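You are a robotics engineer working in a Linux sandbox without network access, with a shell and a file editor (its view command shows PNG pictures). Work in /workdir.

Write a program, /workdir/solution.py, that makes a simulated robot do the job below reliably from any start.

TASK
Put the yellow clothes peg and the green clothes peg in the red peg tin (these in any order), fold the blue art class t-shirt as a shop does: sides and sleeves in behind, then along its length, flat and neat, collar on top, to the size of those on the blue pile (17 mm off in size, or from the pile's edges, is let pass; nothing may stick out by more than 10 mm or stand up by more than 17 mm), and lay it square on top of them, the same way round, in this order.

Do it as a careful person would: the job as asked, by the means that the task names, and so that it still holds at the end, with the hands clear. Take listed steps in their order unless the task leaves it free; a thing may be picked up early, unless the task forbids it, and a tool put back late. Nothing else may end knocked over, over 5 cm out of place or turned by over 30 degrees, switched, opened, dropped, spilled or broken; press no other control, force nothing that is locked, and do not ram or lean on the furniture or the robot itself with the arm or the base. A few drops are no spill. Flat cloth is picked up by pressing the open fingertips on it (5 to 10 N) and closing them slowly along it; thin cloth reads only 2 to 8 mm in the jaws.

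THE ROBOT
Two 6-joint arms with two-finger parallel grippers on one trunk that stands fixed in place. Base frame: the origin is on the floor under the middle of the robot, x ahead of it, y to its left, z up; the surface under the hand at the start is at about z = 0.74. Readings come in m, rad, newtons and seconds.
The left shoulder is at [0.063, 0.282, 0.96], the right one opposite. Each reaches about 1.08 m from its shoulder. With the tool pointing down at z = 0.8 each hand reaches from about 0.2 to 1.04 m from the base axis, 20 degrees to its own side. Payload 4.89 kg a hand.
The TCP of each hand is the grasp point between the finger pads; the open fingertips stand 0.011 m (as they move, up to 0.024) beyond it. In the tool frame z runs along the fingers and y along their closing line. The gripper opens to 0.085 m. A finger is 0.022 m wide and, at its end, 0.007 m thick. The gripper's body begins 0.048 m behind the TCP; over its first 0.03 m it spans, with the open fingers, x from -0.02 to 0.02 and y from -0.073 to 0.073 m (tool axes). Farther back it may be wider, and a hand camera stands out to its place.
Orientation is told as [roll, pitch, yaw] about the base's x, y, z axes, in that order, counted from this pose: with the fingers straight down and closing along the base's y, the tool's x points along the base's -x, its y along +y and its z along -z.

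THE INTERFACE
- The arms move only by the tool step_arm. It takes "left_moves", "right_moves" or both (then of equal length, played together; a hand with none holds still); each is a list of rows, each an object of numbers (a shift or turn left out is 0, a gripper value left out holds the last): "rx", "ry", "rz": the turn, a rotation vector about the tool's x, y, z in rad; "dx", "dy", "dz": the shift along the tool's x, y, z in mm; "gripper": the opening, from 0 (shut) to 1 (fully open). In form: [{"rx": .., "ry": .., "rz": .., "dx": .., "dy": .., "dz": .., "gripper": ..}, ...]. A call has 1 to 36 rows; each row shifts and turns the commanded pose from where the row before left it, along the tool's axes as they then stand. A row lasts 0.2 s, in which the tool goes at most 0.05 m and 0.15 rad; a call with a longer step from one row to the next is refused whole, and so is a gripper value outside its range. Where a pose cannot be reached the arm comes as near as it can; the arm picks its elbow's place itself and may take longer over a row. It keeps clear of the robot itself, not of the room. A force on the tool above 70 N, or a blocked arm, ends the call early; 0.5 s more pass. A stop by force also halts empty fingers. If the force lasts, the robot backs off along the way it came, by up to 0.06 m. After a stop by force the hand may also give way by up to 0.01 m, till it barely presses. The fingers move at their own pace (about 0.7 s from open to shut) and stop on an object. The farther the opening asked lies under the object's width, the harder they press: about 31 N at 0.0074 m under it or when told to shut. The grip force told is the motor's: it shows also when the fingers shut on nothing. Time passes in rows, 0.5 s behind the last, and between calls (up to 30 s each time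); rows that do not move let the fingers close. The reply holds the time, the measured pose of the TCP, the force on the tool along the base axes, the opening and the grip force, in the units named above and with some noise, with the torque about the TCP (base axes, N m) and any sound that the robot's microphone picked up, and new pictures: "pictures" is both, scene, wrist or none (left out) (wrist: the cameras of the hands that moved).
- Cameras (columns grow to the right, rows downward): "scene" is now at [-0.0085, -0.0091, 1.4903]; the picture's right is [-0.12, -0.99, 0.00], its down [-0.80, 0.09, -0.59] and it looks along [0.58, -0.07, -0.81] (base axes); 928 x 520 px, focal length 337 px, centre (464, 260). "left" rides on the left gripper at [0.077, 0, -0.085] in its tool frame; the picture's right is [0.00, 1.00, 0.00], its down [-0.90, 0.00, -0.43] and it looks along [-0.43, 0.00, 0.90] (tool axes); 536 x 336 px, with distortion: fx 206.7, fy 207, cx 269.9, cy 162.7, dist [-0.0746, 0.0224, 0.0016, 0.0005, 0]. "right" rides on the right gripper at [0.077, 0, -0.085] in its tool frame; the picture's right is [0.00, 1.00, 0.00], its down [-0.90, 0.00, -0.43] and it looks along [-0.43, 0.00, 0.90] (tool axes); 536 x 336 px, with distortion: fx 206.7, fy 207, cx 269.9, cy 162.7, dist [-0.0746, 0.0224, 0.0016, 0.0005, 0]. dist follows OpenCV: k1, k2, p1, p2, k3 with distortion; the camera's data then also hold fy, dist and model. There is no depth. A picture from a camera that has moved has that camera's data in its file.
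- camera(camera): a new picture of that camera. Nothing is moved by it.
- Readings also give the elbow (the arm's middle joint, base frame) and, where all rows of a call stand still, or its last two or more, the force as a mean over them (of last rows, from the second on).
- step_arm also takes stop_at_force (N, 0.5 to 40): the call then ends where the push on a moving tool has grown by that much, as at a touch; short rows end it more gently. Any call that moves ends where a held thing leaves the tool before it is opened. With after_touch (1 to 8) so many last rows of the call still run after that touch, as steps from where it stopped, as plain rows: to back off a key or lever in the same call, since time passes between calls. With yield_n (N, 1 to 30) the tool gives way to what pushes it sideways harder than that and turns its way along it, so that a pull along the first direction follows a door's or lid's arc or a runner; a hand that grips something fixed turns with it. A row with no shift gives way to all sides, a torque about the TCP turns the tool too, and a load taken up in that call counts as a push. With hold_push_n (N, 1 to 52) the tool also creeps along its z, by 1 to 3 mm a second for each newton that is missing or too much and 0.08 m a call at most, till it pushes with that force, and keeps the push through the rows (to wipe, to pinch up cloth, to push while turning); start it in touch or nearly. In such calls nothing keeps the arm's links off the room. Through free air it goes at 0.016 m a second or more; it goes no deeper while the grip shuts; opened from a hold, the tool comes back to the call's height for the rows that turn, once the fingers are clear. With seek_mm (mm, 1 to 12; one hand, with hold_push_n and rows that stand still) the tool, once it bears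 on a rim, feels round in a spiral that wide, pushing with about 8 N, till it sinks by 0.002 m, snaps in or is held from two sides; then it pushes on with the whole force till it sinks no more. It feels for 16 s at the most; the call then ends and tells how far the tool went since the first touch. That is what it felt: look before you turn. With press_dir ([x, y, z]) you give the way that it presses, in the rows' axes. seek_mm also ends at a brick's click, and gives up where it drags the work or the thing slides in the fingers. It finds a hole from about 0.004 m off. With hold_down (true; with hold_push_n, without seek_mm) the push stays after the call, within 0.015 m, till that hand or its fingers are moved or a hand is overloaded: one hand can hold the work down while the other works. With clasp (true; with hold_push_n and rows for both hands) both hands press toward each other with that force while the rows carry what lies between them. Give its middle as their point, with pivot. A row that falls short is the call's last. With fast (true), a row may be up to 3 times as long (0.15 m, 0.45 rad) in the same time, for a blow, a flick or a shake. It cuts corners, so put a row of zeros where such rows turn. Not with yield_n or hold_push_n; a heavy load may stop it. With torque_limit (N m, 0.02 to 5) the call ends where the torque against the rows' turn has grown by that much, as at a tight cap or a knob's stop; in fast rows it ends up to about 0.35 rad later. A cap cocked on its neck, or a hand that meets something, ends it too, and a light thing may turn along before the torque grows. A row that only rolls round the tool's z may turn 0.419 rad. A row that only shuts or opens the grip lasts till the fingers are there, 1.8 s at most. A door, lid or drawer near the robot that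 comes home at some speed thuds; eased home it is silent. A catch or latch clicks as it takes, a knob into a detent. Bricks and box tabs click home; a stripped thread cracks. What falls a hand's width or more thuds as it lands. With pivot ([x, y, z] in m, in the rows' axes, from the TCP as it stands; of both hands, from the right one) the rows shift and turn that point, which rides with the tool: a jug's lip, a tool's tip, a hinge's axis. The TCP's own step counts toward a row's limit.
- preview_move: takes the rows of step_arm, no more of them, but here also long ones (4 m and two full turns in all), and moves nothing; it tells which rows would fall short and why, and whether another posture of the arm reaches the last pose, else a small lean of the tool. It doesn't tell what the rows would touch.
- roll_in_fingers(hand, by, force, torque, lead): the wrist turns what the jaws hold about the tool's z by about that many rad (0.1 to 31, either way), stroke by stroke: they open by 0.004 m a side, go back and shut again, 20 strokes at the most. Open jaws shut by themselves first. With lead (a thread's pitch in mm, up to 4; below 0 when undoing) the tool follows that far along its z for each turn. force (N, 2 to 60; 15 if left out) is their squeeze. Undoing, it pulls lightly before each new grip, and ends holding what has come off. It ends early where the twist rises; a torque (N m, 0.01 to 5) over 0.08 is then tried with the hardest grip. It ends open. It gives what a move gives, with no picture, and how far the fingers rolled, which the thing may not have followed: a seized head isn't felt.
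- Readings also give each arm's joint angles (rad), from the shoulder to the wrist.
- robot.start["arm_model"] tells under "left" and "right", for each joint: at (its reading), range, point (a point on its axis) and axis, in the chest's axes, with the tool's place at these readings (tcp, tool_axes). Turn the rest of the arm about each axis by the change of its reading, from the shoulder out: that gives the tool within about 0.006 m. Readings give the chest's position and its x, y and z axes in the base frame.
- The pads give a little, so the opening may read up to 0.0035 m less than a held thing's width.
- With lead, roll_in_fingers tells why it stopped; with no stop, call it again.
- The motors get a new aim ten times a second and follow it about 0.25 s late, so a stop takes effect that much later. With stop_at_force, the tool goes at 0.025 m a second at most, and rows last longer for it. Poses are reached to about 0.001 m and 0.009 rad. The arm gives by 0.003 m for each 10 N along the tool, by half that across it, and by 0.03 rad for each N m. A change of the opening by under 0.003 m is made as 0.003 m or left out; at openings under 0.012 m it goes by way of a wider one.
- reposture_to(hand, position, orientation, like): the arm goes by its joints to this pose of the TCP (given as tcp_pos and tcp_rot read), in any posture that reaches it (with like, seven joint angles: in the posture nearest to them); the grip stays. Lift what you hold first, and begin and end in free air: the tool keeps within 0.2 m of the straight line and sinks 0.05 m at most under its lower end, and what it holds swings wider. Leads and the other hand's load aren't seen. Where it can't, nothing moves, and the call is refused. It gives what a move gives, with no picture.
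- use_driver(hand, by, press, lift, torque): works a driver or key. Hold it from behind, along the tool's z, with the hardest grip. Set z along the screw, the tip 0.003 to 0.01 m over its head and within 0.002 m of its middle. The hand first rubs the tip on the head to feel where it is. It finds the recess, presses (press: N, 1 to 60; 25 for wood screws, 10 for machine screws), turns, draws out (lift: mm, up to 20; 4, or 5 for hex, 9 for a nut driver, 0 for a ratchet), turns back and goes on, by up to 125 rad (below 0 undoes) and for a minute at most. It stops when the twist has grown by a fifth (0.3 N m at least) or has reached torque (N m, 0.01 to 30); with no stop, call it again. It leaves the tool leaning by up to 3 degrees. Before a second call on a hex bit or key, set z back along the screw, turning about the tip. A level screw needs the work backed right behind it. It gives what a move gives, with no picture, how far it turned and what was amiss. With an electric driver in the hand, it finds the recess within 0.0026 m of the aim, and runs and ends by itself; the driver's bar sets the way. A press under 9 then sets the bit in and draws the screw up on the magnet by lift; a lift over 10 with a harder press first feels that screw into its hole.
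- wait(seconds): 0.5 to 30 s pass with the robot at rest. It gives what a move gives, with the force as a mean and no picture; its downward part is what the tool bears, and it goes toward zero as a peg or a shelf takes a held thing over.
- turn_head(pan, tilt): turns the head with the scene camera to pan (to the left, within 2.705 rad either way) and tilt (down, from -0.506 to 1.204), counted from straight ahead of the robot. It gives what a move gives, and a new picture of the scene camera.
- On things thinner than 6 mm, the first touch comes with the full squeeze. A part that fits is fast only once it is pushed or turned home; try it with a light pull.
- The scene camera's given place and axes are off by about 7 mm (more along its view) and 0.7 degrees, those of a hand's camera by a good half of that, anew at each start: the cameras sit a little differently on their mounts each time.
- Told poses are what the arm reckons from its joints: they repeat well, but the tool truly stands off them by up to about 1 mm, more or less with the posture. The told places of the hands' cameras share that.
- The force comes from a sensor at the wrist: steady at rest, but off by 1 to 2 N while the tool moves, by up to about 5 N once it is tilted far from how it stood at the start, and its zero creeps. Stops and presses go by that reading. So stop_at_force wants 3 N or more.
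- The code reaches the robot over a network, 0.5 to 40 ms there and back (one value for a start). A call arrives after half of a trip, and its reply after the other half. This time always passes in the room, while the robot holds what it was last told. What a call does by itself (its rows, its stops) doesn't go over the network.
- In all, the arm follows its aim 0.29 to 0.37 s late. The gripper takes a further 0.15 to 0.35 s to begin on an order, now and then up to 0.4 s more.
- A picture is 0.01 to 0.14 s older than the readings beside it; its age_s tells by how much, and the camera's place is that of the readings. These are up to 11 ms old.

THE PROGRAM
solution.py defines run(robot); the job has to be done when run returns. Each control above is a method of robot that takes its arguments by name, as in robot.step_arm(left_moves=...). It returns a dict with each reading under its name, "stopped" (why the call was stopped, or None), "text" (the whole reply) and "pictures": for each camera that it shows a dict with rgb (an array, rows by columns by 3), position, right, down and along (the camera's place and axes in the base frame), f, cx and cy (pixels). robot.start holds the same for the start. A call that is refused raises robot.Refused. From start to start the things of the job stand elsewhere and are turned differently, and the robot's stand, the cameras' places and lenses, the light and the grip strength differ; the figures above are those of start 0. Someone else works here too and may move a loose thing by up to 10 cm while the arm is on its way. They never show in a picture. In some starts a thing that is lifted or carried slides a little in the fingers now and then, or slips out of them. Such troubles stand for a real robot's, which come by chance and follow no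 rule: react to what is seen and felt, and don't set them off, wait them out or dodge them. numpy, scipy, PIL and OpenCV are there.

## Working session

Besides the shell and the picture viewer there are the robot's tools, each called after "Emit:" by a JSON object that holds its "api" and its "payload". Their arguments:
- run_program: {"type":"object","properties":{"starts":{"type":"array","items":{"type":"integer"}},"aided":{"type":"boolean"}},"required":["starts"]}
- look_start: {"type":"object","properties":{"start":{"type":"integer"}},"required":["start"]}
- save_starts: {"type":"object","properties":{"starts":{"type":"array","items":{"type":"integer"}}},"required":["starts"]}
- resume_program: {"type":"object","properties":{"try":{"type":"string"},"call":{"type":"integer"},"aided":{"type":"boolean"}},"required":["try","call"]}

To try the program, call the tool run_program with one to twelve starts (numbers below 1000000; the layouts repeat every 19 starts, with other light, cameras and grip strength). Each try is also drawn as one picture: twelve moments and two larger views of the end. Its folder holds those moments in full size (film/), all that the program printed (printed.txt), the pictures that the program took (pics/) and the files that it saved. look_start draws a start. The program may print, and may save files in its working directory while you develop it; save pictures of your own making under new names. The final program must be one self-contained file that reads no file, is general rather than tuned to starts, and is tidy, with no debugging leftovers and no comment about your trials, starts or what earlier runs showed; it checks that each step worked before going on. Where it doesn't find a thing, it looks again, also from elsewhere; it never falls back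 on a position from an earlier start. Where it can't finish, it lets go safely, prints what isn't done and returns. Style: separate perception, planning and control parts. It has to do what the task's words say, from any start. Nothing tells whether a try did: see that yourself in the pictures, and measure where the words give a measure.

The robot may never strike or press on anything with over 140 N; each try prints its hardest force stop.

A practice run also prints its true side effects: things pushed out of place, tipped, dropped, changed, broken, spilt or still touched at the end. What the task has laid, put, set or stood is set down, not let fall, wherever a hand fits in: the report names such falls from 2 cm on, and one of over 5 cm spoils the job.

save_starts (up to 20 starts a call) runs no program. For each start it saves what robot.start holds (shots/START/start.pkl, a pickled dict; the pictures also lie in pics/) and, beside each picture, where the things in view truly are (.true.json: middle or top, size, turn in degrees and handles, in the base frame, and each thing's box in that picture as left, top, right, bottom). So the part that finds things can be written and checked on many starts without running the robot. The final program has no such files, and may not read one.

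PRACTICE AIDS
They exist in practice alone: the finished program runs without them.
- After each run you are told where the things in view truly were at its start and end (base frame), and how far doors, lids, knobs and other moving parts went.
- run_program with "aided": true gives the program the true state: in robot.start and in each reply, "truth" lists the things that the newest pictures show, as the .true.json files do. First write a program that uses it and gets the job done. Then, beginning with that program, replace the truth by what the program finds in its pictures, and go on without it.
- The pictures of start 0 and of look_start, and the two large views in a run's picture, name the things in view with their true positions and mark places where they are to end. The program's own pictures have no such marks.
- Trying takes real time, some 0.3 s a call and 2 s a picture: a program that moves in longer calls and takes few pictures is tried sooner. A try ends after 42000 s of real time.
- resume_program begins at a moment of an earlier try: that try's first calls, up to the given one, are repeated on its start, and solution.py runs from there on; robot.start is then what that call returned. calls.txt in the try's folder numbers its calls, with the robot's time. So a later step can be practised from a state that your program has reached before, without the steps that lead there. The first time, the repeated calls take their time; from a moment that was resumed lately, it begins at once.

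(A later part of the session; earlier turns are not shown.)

```bash
cd /workdir && ls -la . src dev && cat src/1_geometry.py && cat src/2_perception.py
```

```text
.:
total 48
drwxr-xr-x 10 agent agent 4096 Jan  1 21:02 .
drwxr-xr-x 22 root  root  4096 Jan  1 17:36 ..
drwxr-xr-x  2 agent agent 4096 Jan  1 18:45 __pycache__
drwxr-xr-x  2 agent agent 4096 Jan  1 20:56 dev
drwxr-xr-x  2 agent agent 4096 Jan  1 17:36 pics
drwxr-xr-x 34 agent agent 4096 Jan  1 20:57 runs
drwxr-xr-x 45 agent agent 4096 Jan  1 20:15 shots
-rw-r--r--  1 agent agent 7774 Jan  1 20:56 solution.py
drwxr-xr-x  2 agent agent 4096 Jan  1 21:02 src
drwxr-xr-x  3 agent agent 4096 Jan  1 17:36 start0
drwxr-xr-x  2 agent agent 4096 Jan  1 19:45 view

dev:
total 108
drwxr-xr-x  2 agent agent 4096 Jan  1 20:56 .
drwxr-xr-x 10 agent agent 4096 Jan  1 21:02 ..
-rw-r--r--  1 agent agent 3867 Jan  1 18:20 base.py
-rw-r--r--  1 agent agent 1440 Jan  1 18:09 e1.py
-rw-r--r--  1 agent agent 3122 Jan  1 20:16 e10.py
-rw-r--r--  1 agent agent  956 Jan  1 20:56 e11.py
-rw-r--r--  1 agent agent 2576 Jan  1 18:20 e2.py
-rw-r--r--  1 agent agent 2214 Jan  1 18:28 e3.py
-rw-r--r--  1 agent agent 3212 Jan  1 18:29 e4.py
-rw-r--r--  1 agent agent  862 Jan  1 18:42 e5.py
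-rw-r--r--  1 agent agent 3803 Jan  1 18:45 e6.py
-rw-r--r--  1 agent agent 1511 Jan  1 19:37 e7.py
-rw-r--r--  1 agent agent  682 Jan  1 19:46 e8.py
-rw-r--r--  1 agent agent  553 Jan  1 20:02 e9.py
-rw-r--r--  1 agent agent 1909 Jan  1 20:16 fake.py
-rw-r--r--  1 agent agent 3223 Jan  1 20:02 h2.py
-rw-r--r--  1 agent agent 2303 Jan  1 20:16 harness.py
-rw-r--r--  1 agent agent  824 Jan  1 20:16 keys.py
-rw-r--r--  1 agent agent 2951 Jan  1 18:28 kin.py
-rw-r--r--  1 agent agent  917 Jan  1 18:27 layouts.py
-rw-r--r--  1 agent agent  280 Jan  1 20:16 mkkeys.py
-rw-r--r--  1 agent agent  819 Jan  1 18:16 mont.py
-rw-r--r--  1 agent agent  837 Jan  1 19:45 one.py
-rw-r--r--  1 agent agent 2217 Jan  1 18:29 plan.py
-rw-r--r--  1 agent agent  263 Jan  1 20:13 pland.py
-rw-r--r--  1 agent agent 1360 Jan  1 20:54 rep.py
-rw-r--r--  1 agent agent 1680 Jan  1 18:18 viz.py

src:
total 28
drwxr-xr-x  2 agent agent  4096 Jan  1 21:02 .
drwxr-xr-x 10 agent agent  4096 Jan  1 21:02 ..
-rw-r--r--  1 agent agent  3029 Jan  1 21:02 1_geometry.py
-rw-r--r--  1 agent agent 14164 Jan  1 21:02 2_perception.py
"""Put the two clothes pegs in their tin, fold the t-shirt and lay it on the pile.

The shirt is folded in two moves of both hands.  Pinched along its left fold line, it is
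lifted and laid down in a Z, which tucks both sides in behind.  The strip that this leaves
is pinched across its middle, so that it hangs doubled, and is laid collar up on the pile.

Lengths are in metres and angles in radians, in the robot's base frame.
"""
import itertools
from collections import namedtuple

import cv2
import numpy as np
from scipy.optimize import least_squares
from scipy.spatial.transform import Rotation

# ======================================================================================
# Geometry
# ======================================================================================

SIDES = ("left", "right")
TABLE = 0.74
UP = np.array([0.0, 0.0, 1.0])
FINGERS_DOWN = np.diag([-1.0, 1.0, -1.0])
deg = np.radians

Pose = namedtuple("Pose", "tcp axes grip", defaults=(None,))


class Trouble(Exception):
    """A step of the job cannot be done."""


def rotation(vector):
    return Rotation.from_rotvec(vector).as_matrix()


def direction(heading):
    return np.array([np.cos(heading), np.sin(heading), 0.0])


def heading_of(vector):
    return np.arctan2(vector[1], vector[0])


class Place:
    """A level rectangle: its middle, the heading of its length, and its size."""

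    def __init__(self, middle, heading=0.0, length=0.0, width=0.0):
        self.middle = np.array(middle, float)
        self.heading, self.length, self.width = heading, length, width
        self.ahead, self.left = direction(heading), direction(heading + np.pi / 2)

    def at(self, ahead=0.0, left=0.0, up=0.0):
        ahead, left, up = (np.asarray(x, float)[..., None] for x in (ahead, left, up))
        return self.middle + ahead * self.ahead + left * self.left + up * UP

    def local(self, points):
        offset = np.asarray(points) - self.middle
        return offset @ self.ahead, offset @ self.left

    def shifted(self, ahead=0.0, left=0.0, up=0.0):
        return Place(self.at(ahead, left, up), self.heading, self.length, self.width)

    def toward(self, other, share):
        return Place(self.middle + share * (other.middle - self.middle),
                     self.heading + share * (other.heading - self.heading))

    def rim(self, count=2):
        """Points round the rectangle, so many to a side."""
        run, end = np.linspace(-0.5, 0.5, count), np.full(count, 0.5)
        return self.at(np.r_[run, run, end, -end] * self.length, np.r_[end, -end, run, run] * self.width)

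    def distance(self, points):
        """How far points lie outside the rectangle, seen from above (below 0: inside)."""
        ahead, left = self.local(points)
        ahead, left = abs(ahead) - self.length / 2, abs(left) - self.width / 2
        return np.where((ahead > 0) & (left > 0), np.hypot(ahead, left), np.maximum(ahead, left))

    def apart(self, other):
        return np.linalg.norm((self.middle - other.middle)[:2])


# ======================================================================================
# Perception
# ======================================================================================

# Hue range (degrees) and least saturation of the colours that matter.
COLOURS = {"blue": (185, 230, 0.25), "yellow": (38, 65, 0.42), "green": (67, 120, 0.33), "red": (-20, 20, 0.45)}
WORK_AREA = Place((0.75, 0.0, TABLE), 0.0, 0.95, 1.5)
CLOTH = 0.004
PEG_LENGTH, PEG_HEIGHT = 0.08, 0.016
TIN_LENGTH, TIN_WIDTH, TIN_HEIGHT, TIN_FLOOR = 0.12, 0.07, 0.035, 0.004

# Rough outlines (ahead, left) to search for; the true sizes are measured afterwards.
HALF_SHIRT = [(-0.22, 0.165), (0.04, 0.165), (0.03, 0.205), (0.125, 0.255), (0.19, 0.145), (0.22, 0.05)]
HALF_PILE = [(-0.115, 0.095), (0.115, 0.095)]

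Shirt = namedtuple("Shirt", "body sleeves")


class View:
    """A picture with its camera, which `mount` shifts and turns from where it is said to be."""

    def __init__(self, picture, mount=np.zeros(6)):
        told = np.array([picture[axis] for axis in ("right", "down", "along")], float).T
        self.picture = picture
        self.position = np.array(picture["position"], float) + told @ mount[:3]
        self.axes = told @ rotation(mount[3:])
        self.lens = np.array([[picture["f"], 0, picture["cx"]], [0, picture.get("fy", picture["f"]), picture["cy"]], [0, 0, 1]], float)
        self.distortion = np.array(picture.get("dist", np.zeros(5)), float)
        self.rgb = np.asarray(picture["rgb"])

    def project(self, points):
        """Pixels of points; those that the camera cannot see land outside the picture."""
        x, y, z = np.moveaxis((points - self.position) @ self.axes, -1, 0)
        x, y = x / np.maximum(z, 1e-6), y / np.maximum(z, 1e-6)
        r2 = np.minimum(x * x + y * y, 9.0)
        k1, k2, p1, p2, k3 = self.distortion
        gain = 1 + r2 * (k1 + r2 * (k2 + r2 * k3))
        bent = np.stack([x * gain + 2 * p1 * x * y + p2 * (r2 + 2 * x * x),
                         y * gain + 2 * p2 * x * y + p1 * (r2 + 2 * y * y)], -1)
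        return np.where((r2 < 9.0)[..., None], bent * self.lens.diagonal()[:2] + self.lens[:2, 2], -10.0)

    def lift(self, pixels, height):
        """The points at a given height that these pixels show."""
        flat = cv2.undistortPoints(np.asarray(pixels, float).reshape(-1, 1, 2), self.lens, self.distortion)[:, 0]
        rays = np.c_[flat, np.ones(len(flat))] @ self.axes.T
        return self.position + rays * ((height - self.position[2]) / rays[:, 2:])

    def sample(self, image, grid, outside=0.0):
        pixels = self.project(grid).astype(np.float32)
        return cv2.remap(image.astype(np.float32), pixels, None, cv2.INTER_LINEAR, borderValue=outside)

    def mask(self, colour):
        low, high, least = COLOURS[colour]
        hue, saturation, value = cv2.split(cv2.cvtColor(self.rgb.astype(np.float32) / 255, cv2.COLOR_RGB2HSV))
        return ((hue - low) % 360 < high - low) & (saturation > least) & (value > 0.12)

    def unhidden(self, image):
        """A hand camera's image, not a number where the hand's own fingers may show."""
        rows, columns = np.indices(image.shape)
        below = rows - 0.53 * image.shape[0]
        fingers = (below > 0) & (abs(columns - self.lens[0, 2]) < 0.235 * image.shape[1] + below / 2)
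        return np.where(fingers, np.nan, image)

    def grey(self):
        return self.unhidden(self.rgb.mean(axis=2))

    def blueness(self):
        red, blue = self.rgb[..., 0].astype(float), self.rgb[..., 2].astype(float)
        return self.unhidden((blue - red) / (blue + red + 20))


def chart(place, cell):
    """A grid of points over a place: rows run along its length, columns across."""
    ahead, left = (np.arange(-size / 2, size / 2, cell) for size in (place.length, place.width))
    return place.at(ahead[:, None], left[None, :])


def patches(view, colour, height, cell=0.002):
    """The connected patches of a colour, each as its points and its area, largest first."""
    grid = chart(Place((*WORK_AREA.middle[:2], height), 0.0, WORK_AREA.length, WORK_AREA.width), cell)
    mask = (view.sample(view.mask(colour), grid) > 0.4).astype(np.uint8)
    mask = cv2.morphologyEx(mask, cv2.MORPH_CLOSE, np.ones((3, 3), np.uint8))
    count, labels, stats, _ = cv2.connectedComponentsWithStats(mask)
    order = sorted(range(1, count), key=lambda label: -stats[label, cv2.CC_STAT_AREA])[:8]
    return [(grid[labels == label], stats[label, cv2.CC_STAT_AREA] * cell ** 2) for label in order]


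def bounds(points, heading):
    """The rectangle of that heading round some points."""
    first = Place(points[0], heading)
    ahead, left = first.local(points)
    middle = first.at((ahead.max() + ahead.min()) / 2, (left.max() + left.min()) / 2)
    return Place(middle, heading, np.ptp(ahead), np.ptp(left))


def find_peg(view, colour, height=TABLE + 0.7 * PEG_HEIGHT):
    """The patch of that colour with the shape of a peg, or None."""
    for points, area in patches(view, colour, height):
        if area > 4e-4:
            peg = bounds(points, heading_of(np.linalg.eigh(np.cov(points[:, :2].T))[1][:, 1]))
            if 0.65 < peg.length / PEG_LENGTH < 1.45 and peg.width < 0.05:
                return peg
    return None


def share_within(view, colour, place, margin):
    """The area of a colour over a place, and what share that is of all of it close by."""
    found = [(points, area) for points, area in patches(view, colour, place.middle[2])
             if area > 1e-4 and place.distance(points).min() < margin]
    total = sum(area for _, area in found)
    inside = sum(area * np.mean(place.distance(points) < margin) for points, area in found)
    return inside, inside / max(total, 1e-9)


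def find_tin(view):
    """The rim of the red tin, or None.  What lies in it or before it may cut it into parts."""
    parts = [points for points, area in patches(view, "red", TABLE + TIN_HEIGHT) if area > 5e-4]
    if not parts:
        return None
    points = np.vstack([part for part in parts if np.linalg.norm(part.mean(0) - parts[0].mean(0)) < 0.07])
    _, (first, second), angle = cv2.minAreaRect(points[:, :2].astype(np.float32) * 1000)
    tin = bounds(points, deg(angle if first > second else angle + 90))
    return tin if 0.8 < tin.length / TIN_LENGTH < 1.4 and 0.75 < tin.width / TIN_WIDTH < 1.7 else None


def match_outline(mask, grid, half_outline, cell):
    """Where a symmetric outline fits a charted mask best, with its polygon there, or None."""
    half = np.array(half_outline)
    outline = np.vstack([half, half[::-1] * (1, -1)])
    reach = int(np.linalg.norm(outline, axis=1).max() / cell) + 6
    padded = np.pad(mask.astype(np.float32), reach)
    best = (0.7, None)
    for heading in deg(np.arange(-42, 43, 3)):
        corners = Place((0, 0, 0), heading).at(*outline.T)[:, 1::-1] / cell + reach
        shape = cv2.fillPoly(np.zeros((2 * reach + 1,) * 2, np.float32), [corners.round().astype(np.int32)], 1.0)
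        border = cv2.dilate(shape, np.ones((9, 9), np.uint8)) - shape
        scores = cv2.matchTemplate(padded, (shape - border) / shape.sum(), cv2.TM_CCORR)
        if scores.max() > best[0]:
            spot = grid[np.unravel_index(scores.argmax(), scores.shape)]
            best = (scores.max(), Place(spot, heading, np.ptp(half[:, 0]), 2 * half[0, 1]))
    return best[1] and (best[1], best[1].at(*outline.T))


def find_shirts(view, cell=0.005):
    """Roughly where the open shirt and the pile lie; None for one that does not show."""
    grid = chart(WORK_AREA, cell)
    mask = (view.sample(view.mask("blue"), grid) > 0.5).astype(np.uint8)
    mask = cv2.morphologyEx(mask, cv2.MORPH_CLOSE, np.ones((3, 3), np.uint8))
    cv2.drawContours(mask, cv2.findContours(mask, cv2.RETR_EXTERNAL, cv2.CHAIN_APPROX_SIMPLE)[0], -1, 1, -1)
    shirt = match_outline(mask, grid, HALF_SHIRT, cell)
    if shirt:
        cv2.fillPoly(mask, [((shirt[1] - grid[0, 0])[:, 1::-1] / cell).round().astype(np.int32)], 0)
    pile = match_outline(mask, grid, HALF_PILE, cell)
    if pile:
        top = view.lift(view.project(pile[0].middle), TABLE + 0.025)[0]
        pile = Place(top, pile[0].heading, pile[0].length, pile[0].width)
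    return shirt and shirt[0], pile


def edge_points(views, guesses, outward, search):
    """Where blue cloth gives way to the table, looking outward from within `search` of guesses."""
    cell, span = 0.001, 5
    steps = np.arange(-search - span * cell, search + span * cell, cell)
    found = []
    for view in views:
        profiles = view.sample(view.blueness(), guesses[:, None] + steps[:, None] * outward, np.nan)
        for guess, profile in zip(guesses, profiles):
            means = np.convolve(profile, np.ones(span) / span, "valid")
            inner, outer = means[:-span], means[span:]
            drop = np.where((inner > 0.17) & (outer < 0.6 * inner) & (outer > -0.15), inner - outer, 0.0)
            if drop.max() > 0.1:
                peak = np.flatnonzero(drop > 0.7 * drop.max())
                peak = peak[peak < peak[0] + 2 * span]
                found.append(guess + (np.average(steps[peak + span], weights=drop[peak]) - cell / 2) * outward)
    return np.array(found).reshape(-1, 3)


def measure_cloth(views, guess, search, sides_until=0.38):
    """The rectangle of a cloth with its collar ahead, from its near edge and sides, or None.

    The sides count up to `sides_until` of the length beyond the middle."""
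    place = guess
    for search in (search, 0.018):
        along = np.linspace(-0.42, sides_until, 20) * place.length
        across = np.linspace(-0.38, 0.38, 20) * place.width
        edges = (edge_points(views, place.at(-place.length / 2, across), -place.ahead, search),
                 edge_points(views, place.at(along, place.width / 2), place.left, search),
                 edge_points(views, place.at(along, -place.width / 2), -place.left, search))
        if min(map(len, edges)) < 6:
            return None

        def offsets(heading):
            trial = Place(place.middle, heading)
            return trial.local(edges[0])[0], trial.local(edges[1])[1], trial.local(edges[2])[1]

        def scatter(heading):
            return sum(np.minimum(abs(part - np.median(part)), 0.008).sum() for part in offsets(heading))

        heading = min(place.heading + deg(np.arange(-9, 9, 0.2)), key=scatter)
        near, left, right = map(np.median, offsets(heading))
        middle = Place(place.middle, heading).at(near + place.length / 2, (left + right) / 2)
        place = Place(middle, heading, place.length, left - right)
    collar = edge_points(views, place.at(place.length / 2, np.linspace(-0.075, 0.075, 50)), place.ahead, 0.035)
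    if len(collar) < 15:
        return None
    length = np.percentile(place.local(collar)[0], 97) + place.length / 2
    return Place(place.at((length - place.length) / 2), place.heading, length, place.width)


def measure_shirt(views, guess):
    """The open shirt's body and the span of its sleeves, or None."""
    body = measure_cloth(views, guess, 0.035, sides_until=0.02)
    if body is None:
        return None
    along = np.linspace(0.17, 0.32, 30) * body.length
    cuffs = np.vstack([edge_points(views, body.at(along, sign * 0.74 * body.width), sign * body.left, 0.035)
                       for sign in (1, -1)])
    if len(cuffs) < 10:
        return None
    return Shirt(body, np.percentile(abs(body.local(cuffs)[1]), 96))


def measure_height(views, place):
    """The height at which two views of a patterned top agree best."""
    def likeness(height):
        grid = chart(Place((*place.middle[:2], height), place.heading, 0.11, 0.11), 0.0015)
        first, second = (view.sample(view.grey(), grid, np.nan) for view in views)
        seen = np.isfinite(first + second)
        return np.corrcoef(first[seen], second[seen])[0, 1] if seen.mean() > 0.5 else -1.0

    return max(np.arange(TABLE + 0.01, TABLE + 0.12, 0.001), key=likeness)


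def track_pattern(views, place, cell=0.001, patch=9, search=16):
    """The pixels in each view of marks on a level pattern that all the views show."""
    grid = chart(place, cell)
    charts = [np.nan_to_num(view.sample(view.grey(), grid, np.nan)) for view in views]
    wide = patch + search
    shown = np.pad(np.all(np.array(charts) > 0, axis=0)[1:-1, 1:-1], 1).astype(np.uint8)
    inner = cv2.erode(shown, np.ones((2 * wide + 1,) * 2, np.uint8))
    marks = cv2.goodFeaturesToTrack(charts[0], 80, 0.03, 8, mask=inner, blockSize=5)
    tracks = []
    for column, row in [] if marks is None else marks[:, 0].astype(int):
        template = charts[0][row - patch:row + patch + 1, column - patch:column + patch + 1]
        track = []
        for view, image in zip(views, charts):
            scores = cv2.matchTemplate(image[row - wide:row + wide + 1, column - wide:column + wide + 1],
                                       template, cv2.TM_CCOEFF_NORMED)
            weights = np.maximum(scores - scores.max() + 0.08, 0)
            cells = np.argwhere(weights > 0)
            if scores.max() > 0.8 and np.ptp(cells, axis=0).max() < 8:
                ahead, left = (np.average(cells, axis=0, weights=weights[weights > 0]) - search) * cell
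                track.append(view.project(grid[row, column] + ahead * place.ahead + left * place.left))
        if len(track) == len(views):
            tracks.append(track)
    return np.array(tracks)


def calibrate(pictures, pattern):
    """The offset of a hand camera on its mount that makes its pictures of a pattern agree."""
    tracks = track_pattern([View(picture) for picture in pictures], pattern)
    if len(tracks) < 10:
        return np.zeros(6)
    usual = np.array([0.004] * 3 + [0.006] * 3)

    def misfit(scaled):
        points = np.array([View(picture, scaled * usual).lift(tracks[:, index], pattern.middle[2])
                           for index, picture in enumerate(pictures)])
        return np.r_[(points - points.mean(0))[..., :2].ravel() / 0.0006, scaled]

    scaled = least_squares(misfit, np.zeros(6), loss="soft_l1", diff_step=1e-3).x
    return scaled * usual if abs(scaled).max() < 4 else np.zeros(6)
```

```bash
cd /workdir && cat dev/kin.py && cat dev/plan.py && cat dev/base.py
```

```text
# ---- arm model
def arm_links(side, p, R):
    """capsules (a, b, r), reach margin, wrist roll"""
    sg = 1.0 if side == "left" else -1.0
    B = V(0.06, 0.42 * sg, 0.96)
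    n = R[:, 2]
    W = p - 0.242 * n
    rho = np.hypot(*(W - B)[:2])
    th = np.arctan2(W[1] - B[1], W[0] - B[0]) + sg * np.arcsin(min(1.0, 0.134 / rho))
    er, el = frame(th)
    a = np.cross(n, el); sn = np.linalg.norm(a); a /= sn
    K = W - 0.1 * a
    r, z = (K - B) @ er, K[2] - B[2]
    d = np.hypot(r, z)
    margin = 0.817 - d
    dd = min(d, 0.8169)
    up = np.arctan2(z, r) + np.arccos(np.clip((0.425**2 + dd**2 - 0.392**2) / (2 * 0.425 * dd), -1, 1))
    E = B + 0.425 * (np.cos(up) * er + np.sin(up) * Z)
    inn = -sg * el
    K0 = K - 0.134 * inn
    roll = np.arctan2(-R[:, 1] @ a, -R[:, 0] @ a)
    x, y = R[:, 0], R[:, 1]
    caps = [(B + 0.04 * inn, B + 0.158 * inn, 0.06), (B + 0.138 * inn, E + 0.138 * inn, 0.05), (E + 0.027 * inn, E + 0.147 * inn, 0.055),
            (E + 0.007 * inn, K0 + 0.007 * inn, 0.038), (K0 - 0.013 * inn, K, 0.04), (K - 0.01 * a, W + 0.01 * a, 0.04),
            (W - 0.02 * n, p - 0.09 * n, 0.042), (p - 0.065 * n - 0.045 * y, p - 0.065 * n + 0.045 * y, 0.022), (p - 0.05 * n, p + 0.012 * n, 0.014),
            (p - 0.09 * n + 0.03 * x, p - 0.09 * n + 0.08 * x, 0.02)]
    return caps, margin, roll, sn

def seg_dist(A, Bc):
    p1 = np.array([c[0] for c in A])[:, None]; d1 = np.array([c[1] - c[0] for c in A])[:, None]
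    p2 = np.array([c[0] for c in Bc])[None]; d2 = np.array([c[1] - c[0] for c in Bc])[None]
    r = p1 - p2
    a = (d1 * d1).sum(-1); e = (d2 * d2).sum(-1); f = (d2 * r).sum(-1); c = (d1 * r).sum(-1); b = (d1 * d2).sum(-1)
    s = np.clip((b * f - c * e) / np.maximum(a * e - b * b, 1e-12), 0, 1)
    t = np.clip((b * s + f) / e, 0, 1)
    s = np.clip((b * t - c) / a, 0, 1)
    D = np.linalg.norm(r + s[..., None] * d1 - t[..., None] * d2, axis=-1)
    return D - np.array([c[2] for c in A])[:, None] - np.array([c[2] for c in Bc])[None]

def check(pose):
    L = arm_links("left", *pose["left"][:2]); Rr = arm_links("right", *pose["right"][:2])
    D = seg_dist(L[0], Rr[0])
    ij = np.unravel_index(D.argmin(), D.shape)
    low = [min(min(c[0][2], c[1][2]) - c[2] for k, c in enumerate(X[0]) if k not in (7, 8)) - TABLE for X in (L, Rr)]
    return dict(gap=round(D.min(), 3), pair=tuple(int(i) for i in ij), reach=(round(L[1], 3), round(Rr[1], 3)), roll=(round(np.degrees(L[2])), round(np.degrees(Rr[2]))), sing=(round(L[3], 2), round(Rr[3], 2)), low=np.round(low, 3).tolist())

rad = np.radians
def hand(tip, line, lean, roll, flip=False, g=None):
    """line: heading of the ridge; lean>0: fingers point along +line; roll>0: fingers point to the right of line; tip = lowest corner's height"""
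    u, v = frame(line)
    R = rotm(u, -roll) @ rotm(v, -lean) @ axes(0, 0, line + (np.pi if flip else 0))
    up = rotm(u, -roll) @ Z
    return tcp_of(tip + 0.011 * abs(np.sin(lean)) * up, R), R, g

B1 = 0.095; AS = dict(right=0.020, left=0.395); AM = 0.21; WID = 0.186
LEAN1 = dict(left=rad(25), right=0.0)
LEAN2 = dict(left=-rad(25), right=rad(10)); BB = 0.058
def pose1(mid, h, d, z, roll=0.0, g=None):
    u, v = frame(h)
    return {s: hand(mid + (AS[s] - AM) * u + d * v + z * Z, h, LEAN1[s], rad(roll), False, g) for s in SIDES}
def pose2(mid, h, s, z, roll=0.0, g=None):
    u, v = frame(h)
    return {k: hand(mid + s * u + z * Z + (BB if k == "left" else -BB) * v, h + np.pi / 2, LEAN2[k], rad(roll), k == "left", g) for k in SIDES}
def lift1(hem, h0, centre, h1):
    u, v = frame(h0); u1, v1 = frame(h1)
    m0 = hem + AM * u + B1 * v; m1 = centre - WID / 2 * v1 + 0.19 * v1
    return [pose1(m0 + (m1 - m0) * w, h0 + (h1 - h0) * w, -0.05 * np.sin(np.pi * t), 0.355 * t) for t, w in ((0.12, 0.0), (0.3, 0.2), (0.5, 0.5), (0.7, 0.8), (0.85, 0.95), (1.0, 1.0))]
LAY1 = [[(0.15, 0.322, 0), (0.05, 0.245, 0), (-0.02, 0.182, 0)],
        [(0.03, 0.170, 9), (0.075, 0.125, 25), (0.10, 0.075, 45)],
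        [(0.12, 0.052, 52), (0.15, 0.027, 54), (0.172, 0.009, 54)]]
LIFT2 = [[(0.02, 0.04, 5), (0.08, 0.12, 25)], [(0.13, 0.20, 40), (0.13, 0.28, 45)]]
def lay1(centre, h1, k):
    f2 = centre - WID / 2 * frame(h1)[1]
    return [pose1(f2, h1, *x) for x in LAY1[k]]
def margin(ps):
    m = 9
    for p in ps:
        c = check(p)
        m = min(m, c["gap"] - 0.05, min(c["reach"]), (170 - max(abs(x) for x in c["roll"])) * 0.002)
    return m
def choose(hem, h0, edge_x, pile, hp):
    best = (-9,)
    up, vp = frame(hp)
    for h1 in rad(np.arange(10, 71, 10)):
        u, v = frame(h1)
        cx0 = edge_x + 0.03 + 0.21 * u[0] + 0.11 * u[1]
        cy0 = pile[1] + 0.115 + 0.045 + 0.21 * u[1] + 0.12 * u[0]
        for cx in cx0 + np.array([0, 0.04, 0.08]):
            for cy in cy0 + np.array([0, 0.04, 0.08]):
                c = V(cx, cy, TABLE)
                ps = lift1(hem, h0, c, h1)[1::2] + [lay1(c, h1, k)[-1] for k in range(3)] + [pose2(c, h1, 0, 0)] + [pose2(c, h1, *x[-1]) for x in LIFT2]
                m = min(margin(ps), 0.05) - 0.03 * np.linalg.norm(c - hem - 0.21 * frame(h0)[0]) - 0.005 * abs(h1 - rad(40))
                if m > best[0]: best = (m, c, h1, margin(ps))
    return best
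import time
import numpy as np
import cv2
from scipy.spatial.transform import Rotation as Rot

R_DOWN = np.diag([-1.0, 1.0, -1.0])
SIDES = ("left", "right")
TABLE = 0.74

def axes(roll=0.0, pitch=0.0, yaw=0.0):
    return Rot.from_euler("xyz", [roll, pitch, yaw]).as_matrix() @ R_DOWN

def V(*a):
    return np.array(a, float)

class Arms:
    def __init__(self, robot):
        self.robot = robot
        self.r = robot.start
        self.t0 = time.time()
    def pose(self, s):
        return np.array(self.r[s + "_tcp_pos"], float), axes(*self.r[s + "_tcp_rot"])
    def log(self, tag):
        r = self.r
        print(f"[{tag}] t={r['clock']:.1f} real={time.time()-self.t0:.0f} stop={r['stopped']}")
        for s in SIDES:
            print("    ", s, r[s + "_tcp_pos"], r[s + "_tcp_rot"], "F", r[s + "_contact_force"], "w", r[s + "_grip_width"], r[s + "_grasp_force"])
    def cloth(self):
        for t in self.r.get("truth", []) or []:
            if "own_corners" in t:
                return t
    def rows(self, s, path):
        p, R = self.pose(s)
        out = []
        for q, Q, g in path:
            d = R.T @ (np.asarray(q) - p) * 1000
            w = Rot.from_matrix(R.T @ Q).as_rotvec()
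            row = dict(dx=float(d[0]), dy=float(d[1]), dz=float(d[2]), rx=float(w[0]), ry=float(w[1]), rz=float(w[2]))
            if g is not None:
                row["gripper"] = float(np.clip(g / 0.085, 0, 1))
            out.append(row)
            p, R = np.asarray(q), Q
        return out
    def play(self, paths, **kw):
        rows = {s: self.rows(s, p) for s, p in paths.items()}
        n = len(next(iter(rows.values())))
        pics = kw.pop("pictures", None)
        for i in range(0, n, 36):
            k = dict(kw)
            if pics and i + 36 >= n:
                k["pictures"] = pics
            self.r = self.robot.step_arm(**{s + "_moves": r[i:i + 36] for s, r in rows.items()}, **k)
            if self.r["stopped"]:
                break
        return self.r
    def through(self, ways, step=0.04, turn=0.13, **kw):
        """ways: side -> list of (p, R or None, grip or None); synchronised piecewise lines"""
        cur = {s: self.pose(s) for s in ways}
        paths = {s: [] for s in ways}
        for k in range(len(next(iter(ways.values())))):
            n = 1
            tg = {}
            for s in ways:
                q, Q, g = ways[s][k]
                p, R = cur[s]
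                q = p if q is None else np.asarray(q, float)
                Q = R if Q is None else Q
                w = Rot.from_matrix(R.T @ Q).as_rotvec()
                tg[s] = (q, Q, g, w)
                n = max(n, int(np.ceil(np.linalg.norm(q - p) / step)), int(np.ceil(np.linalg.norm(w) / turn)))
            for s in ways:
                q, Q, g, w = tg[s]
                p, R = cur[s]
                for i in range(1, n + 1):
                    paths[s].append((p + (q - p) * i / n, R @ Rot.from_rotvec(w * i / n).as_matrix(), g))
                cur[s] = (q, Q)
        return self.play(paths, **kw)
    def go(self, left=None, right=None, **kw):
        ways = {s: [t] for s, t in (("left", left), ("right", right)) if t is not None}
        return self.through(ways, **kw)
    def raw(self, **kw):
        self.r = self.robot.step_arm(**kw)
        return self.r
    def cam(self, c):
        r = self.robot.camera(camera=c)
        return r

def frame(heading):
    return V(np.cos(heading), np.sin(heading), 0), V(-np.sin(heading), np.cos(heading), 0)
Z = V(0, 0, 1)
def rotm(axis, ang):
    return Rot.from_rotvec(np.asarray(axis) * ang).as_matrix()
def tcp_of(tip, R, reach=0.024):
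    return np.asarray(tip) - reach * R[:, 2]
def short(c):
    if c is None: return None
    return {k: c[k] for k in c if k != "name"}

import builtins
def print(*a):
    with open("log.txt", "a") as f:
        builtins.print(*a, file=f)
```

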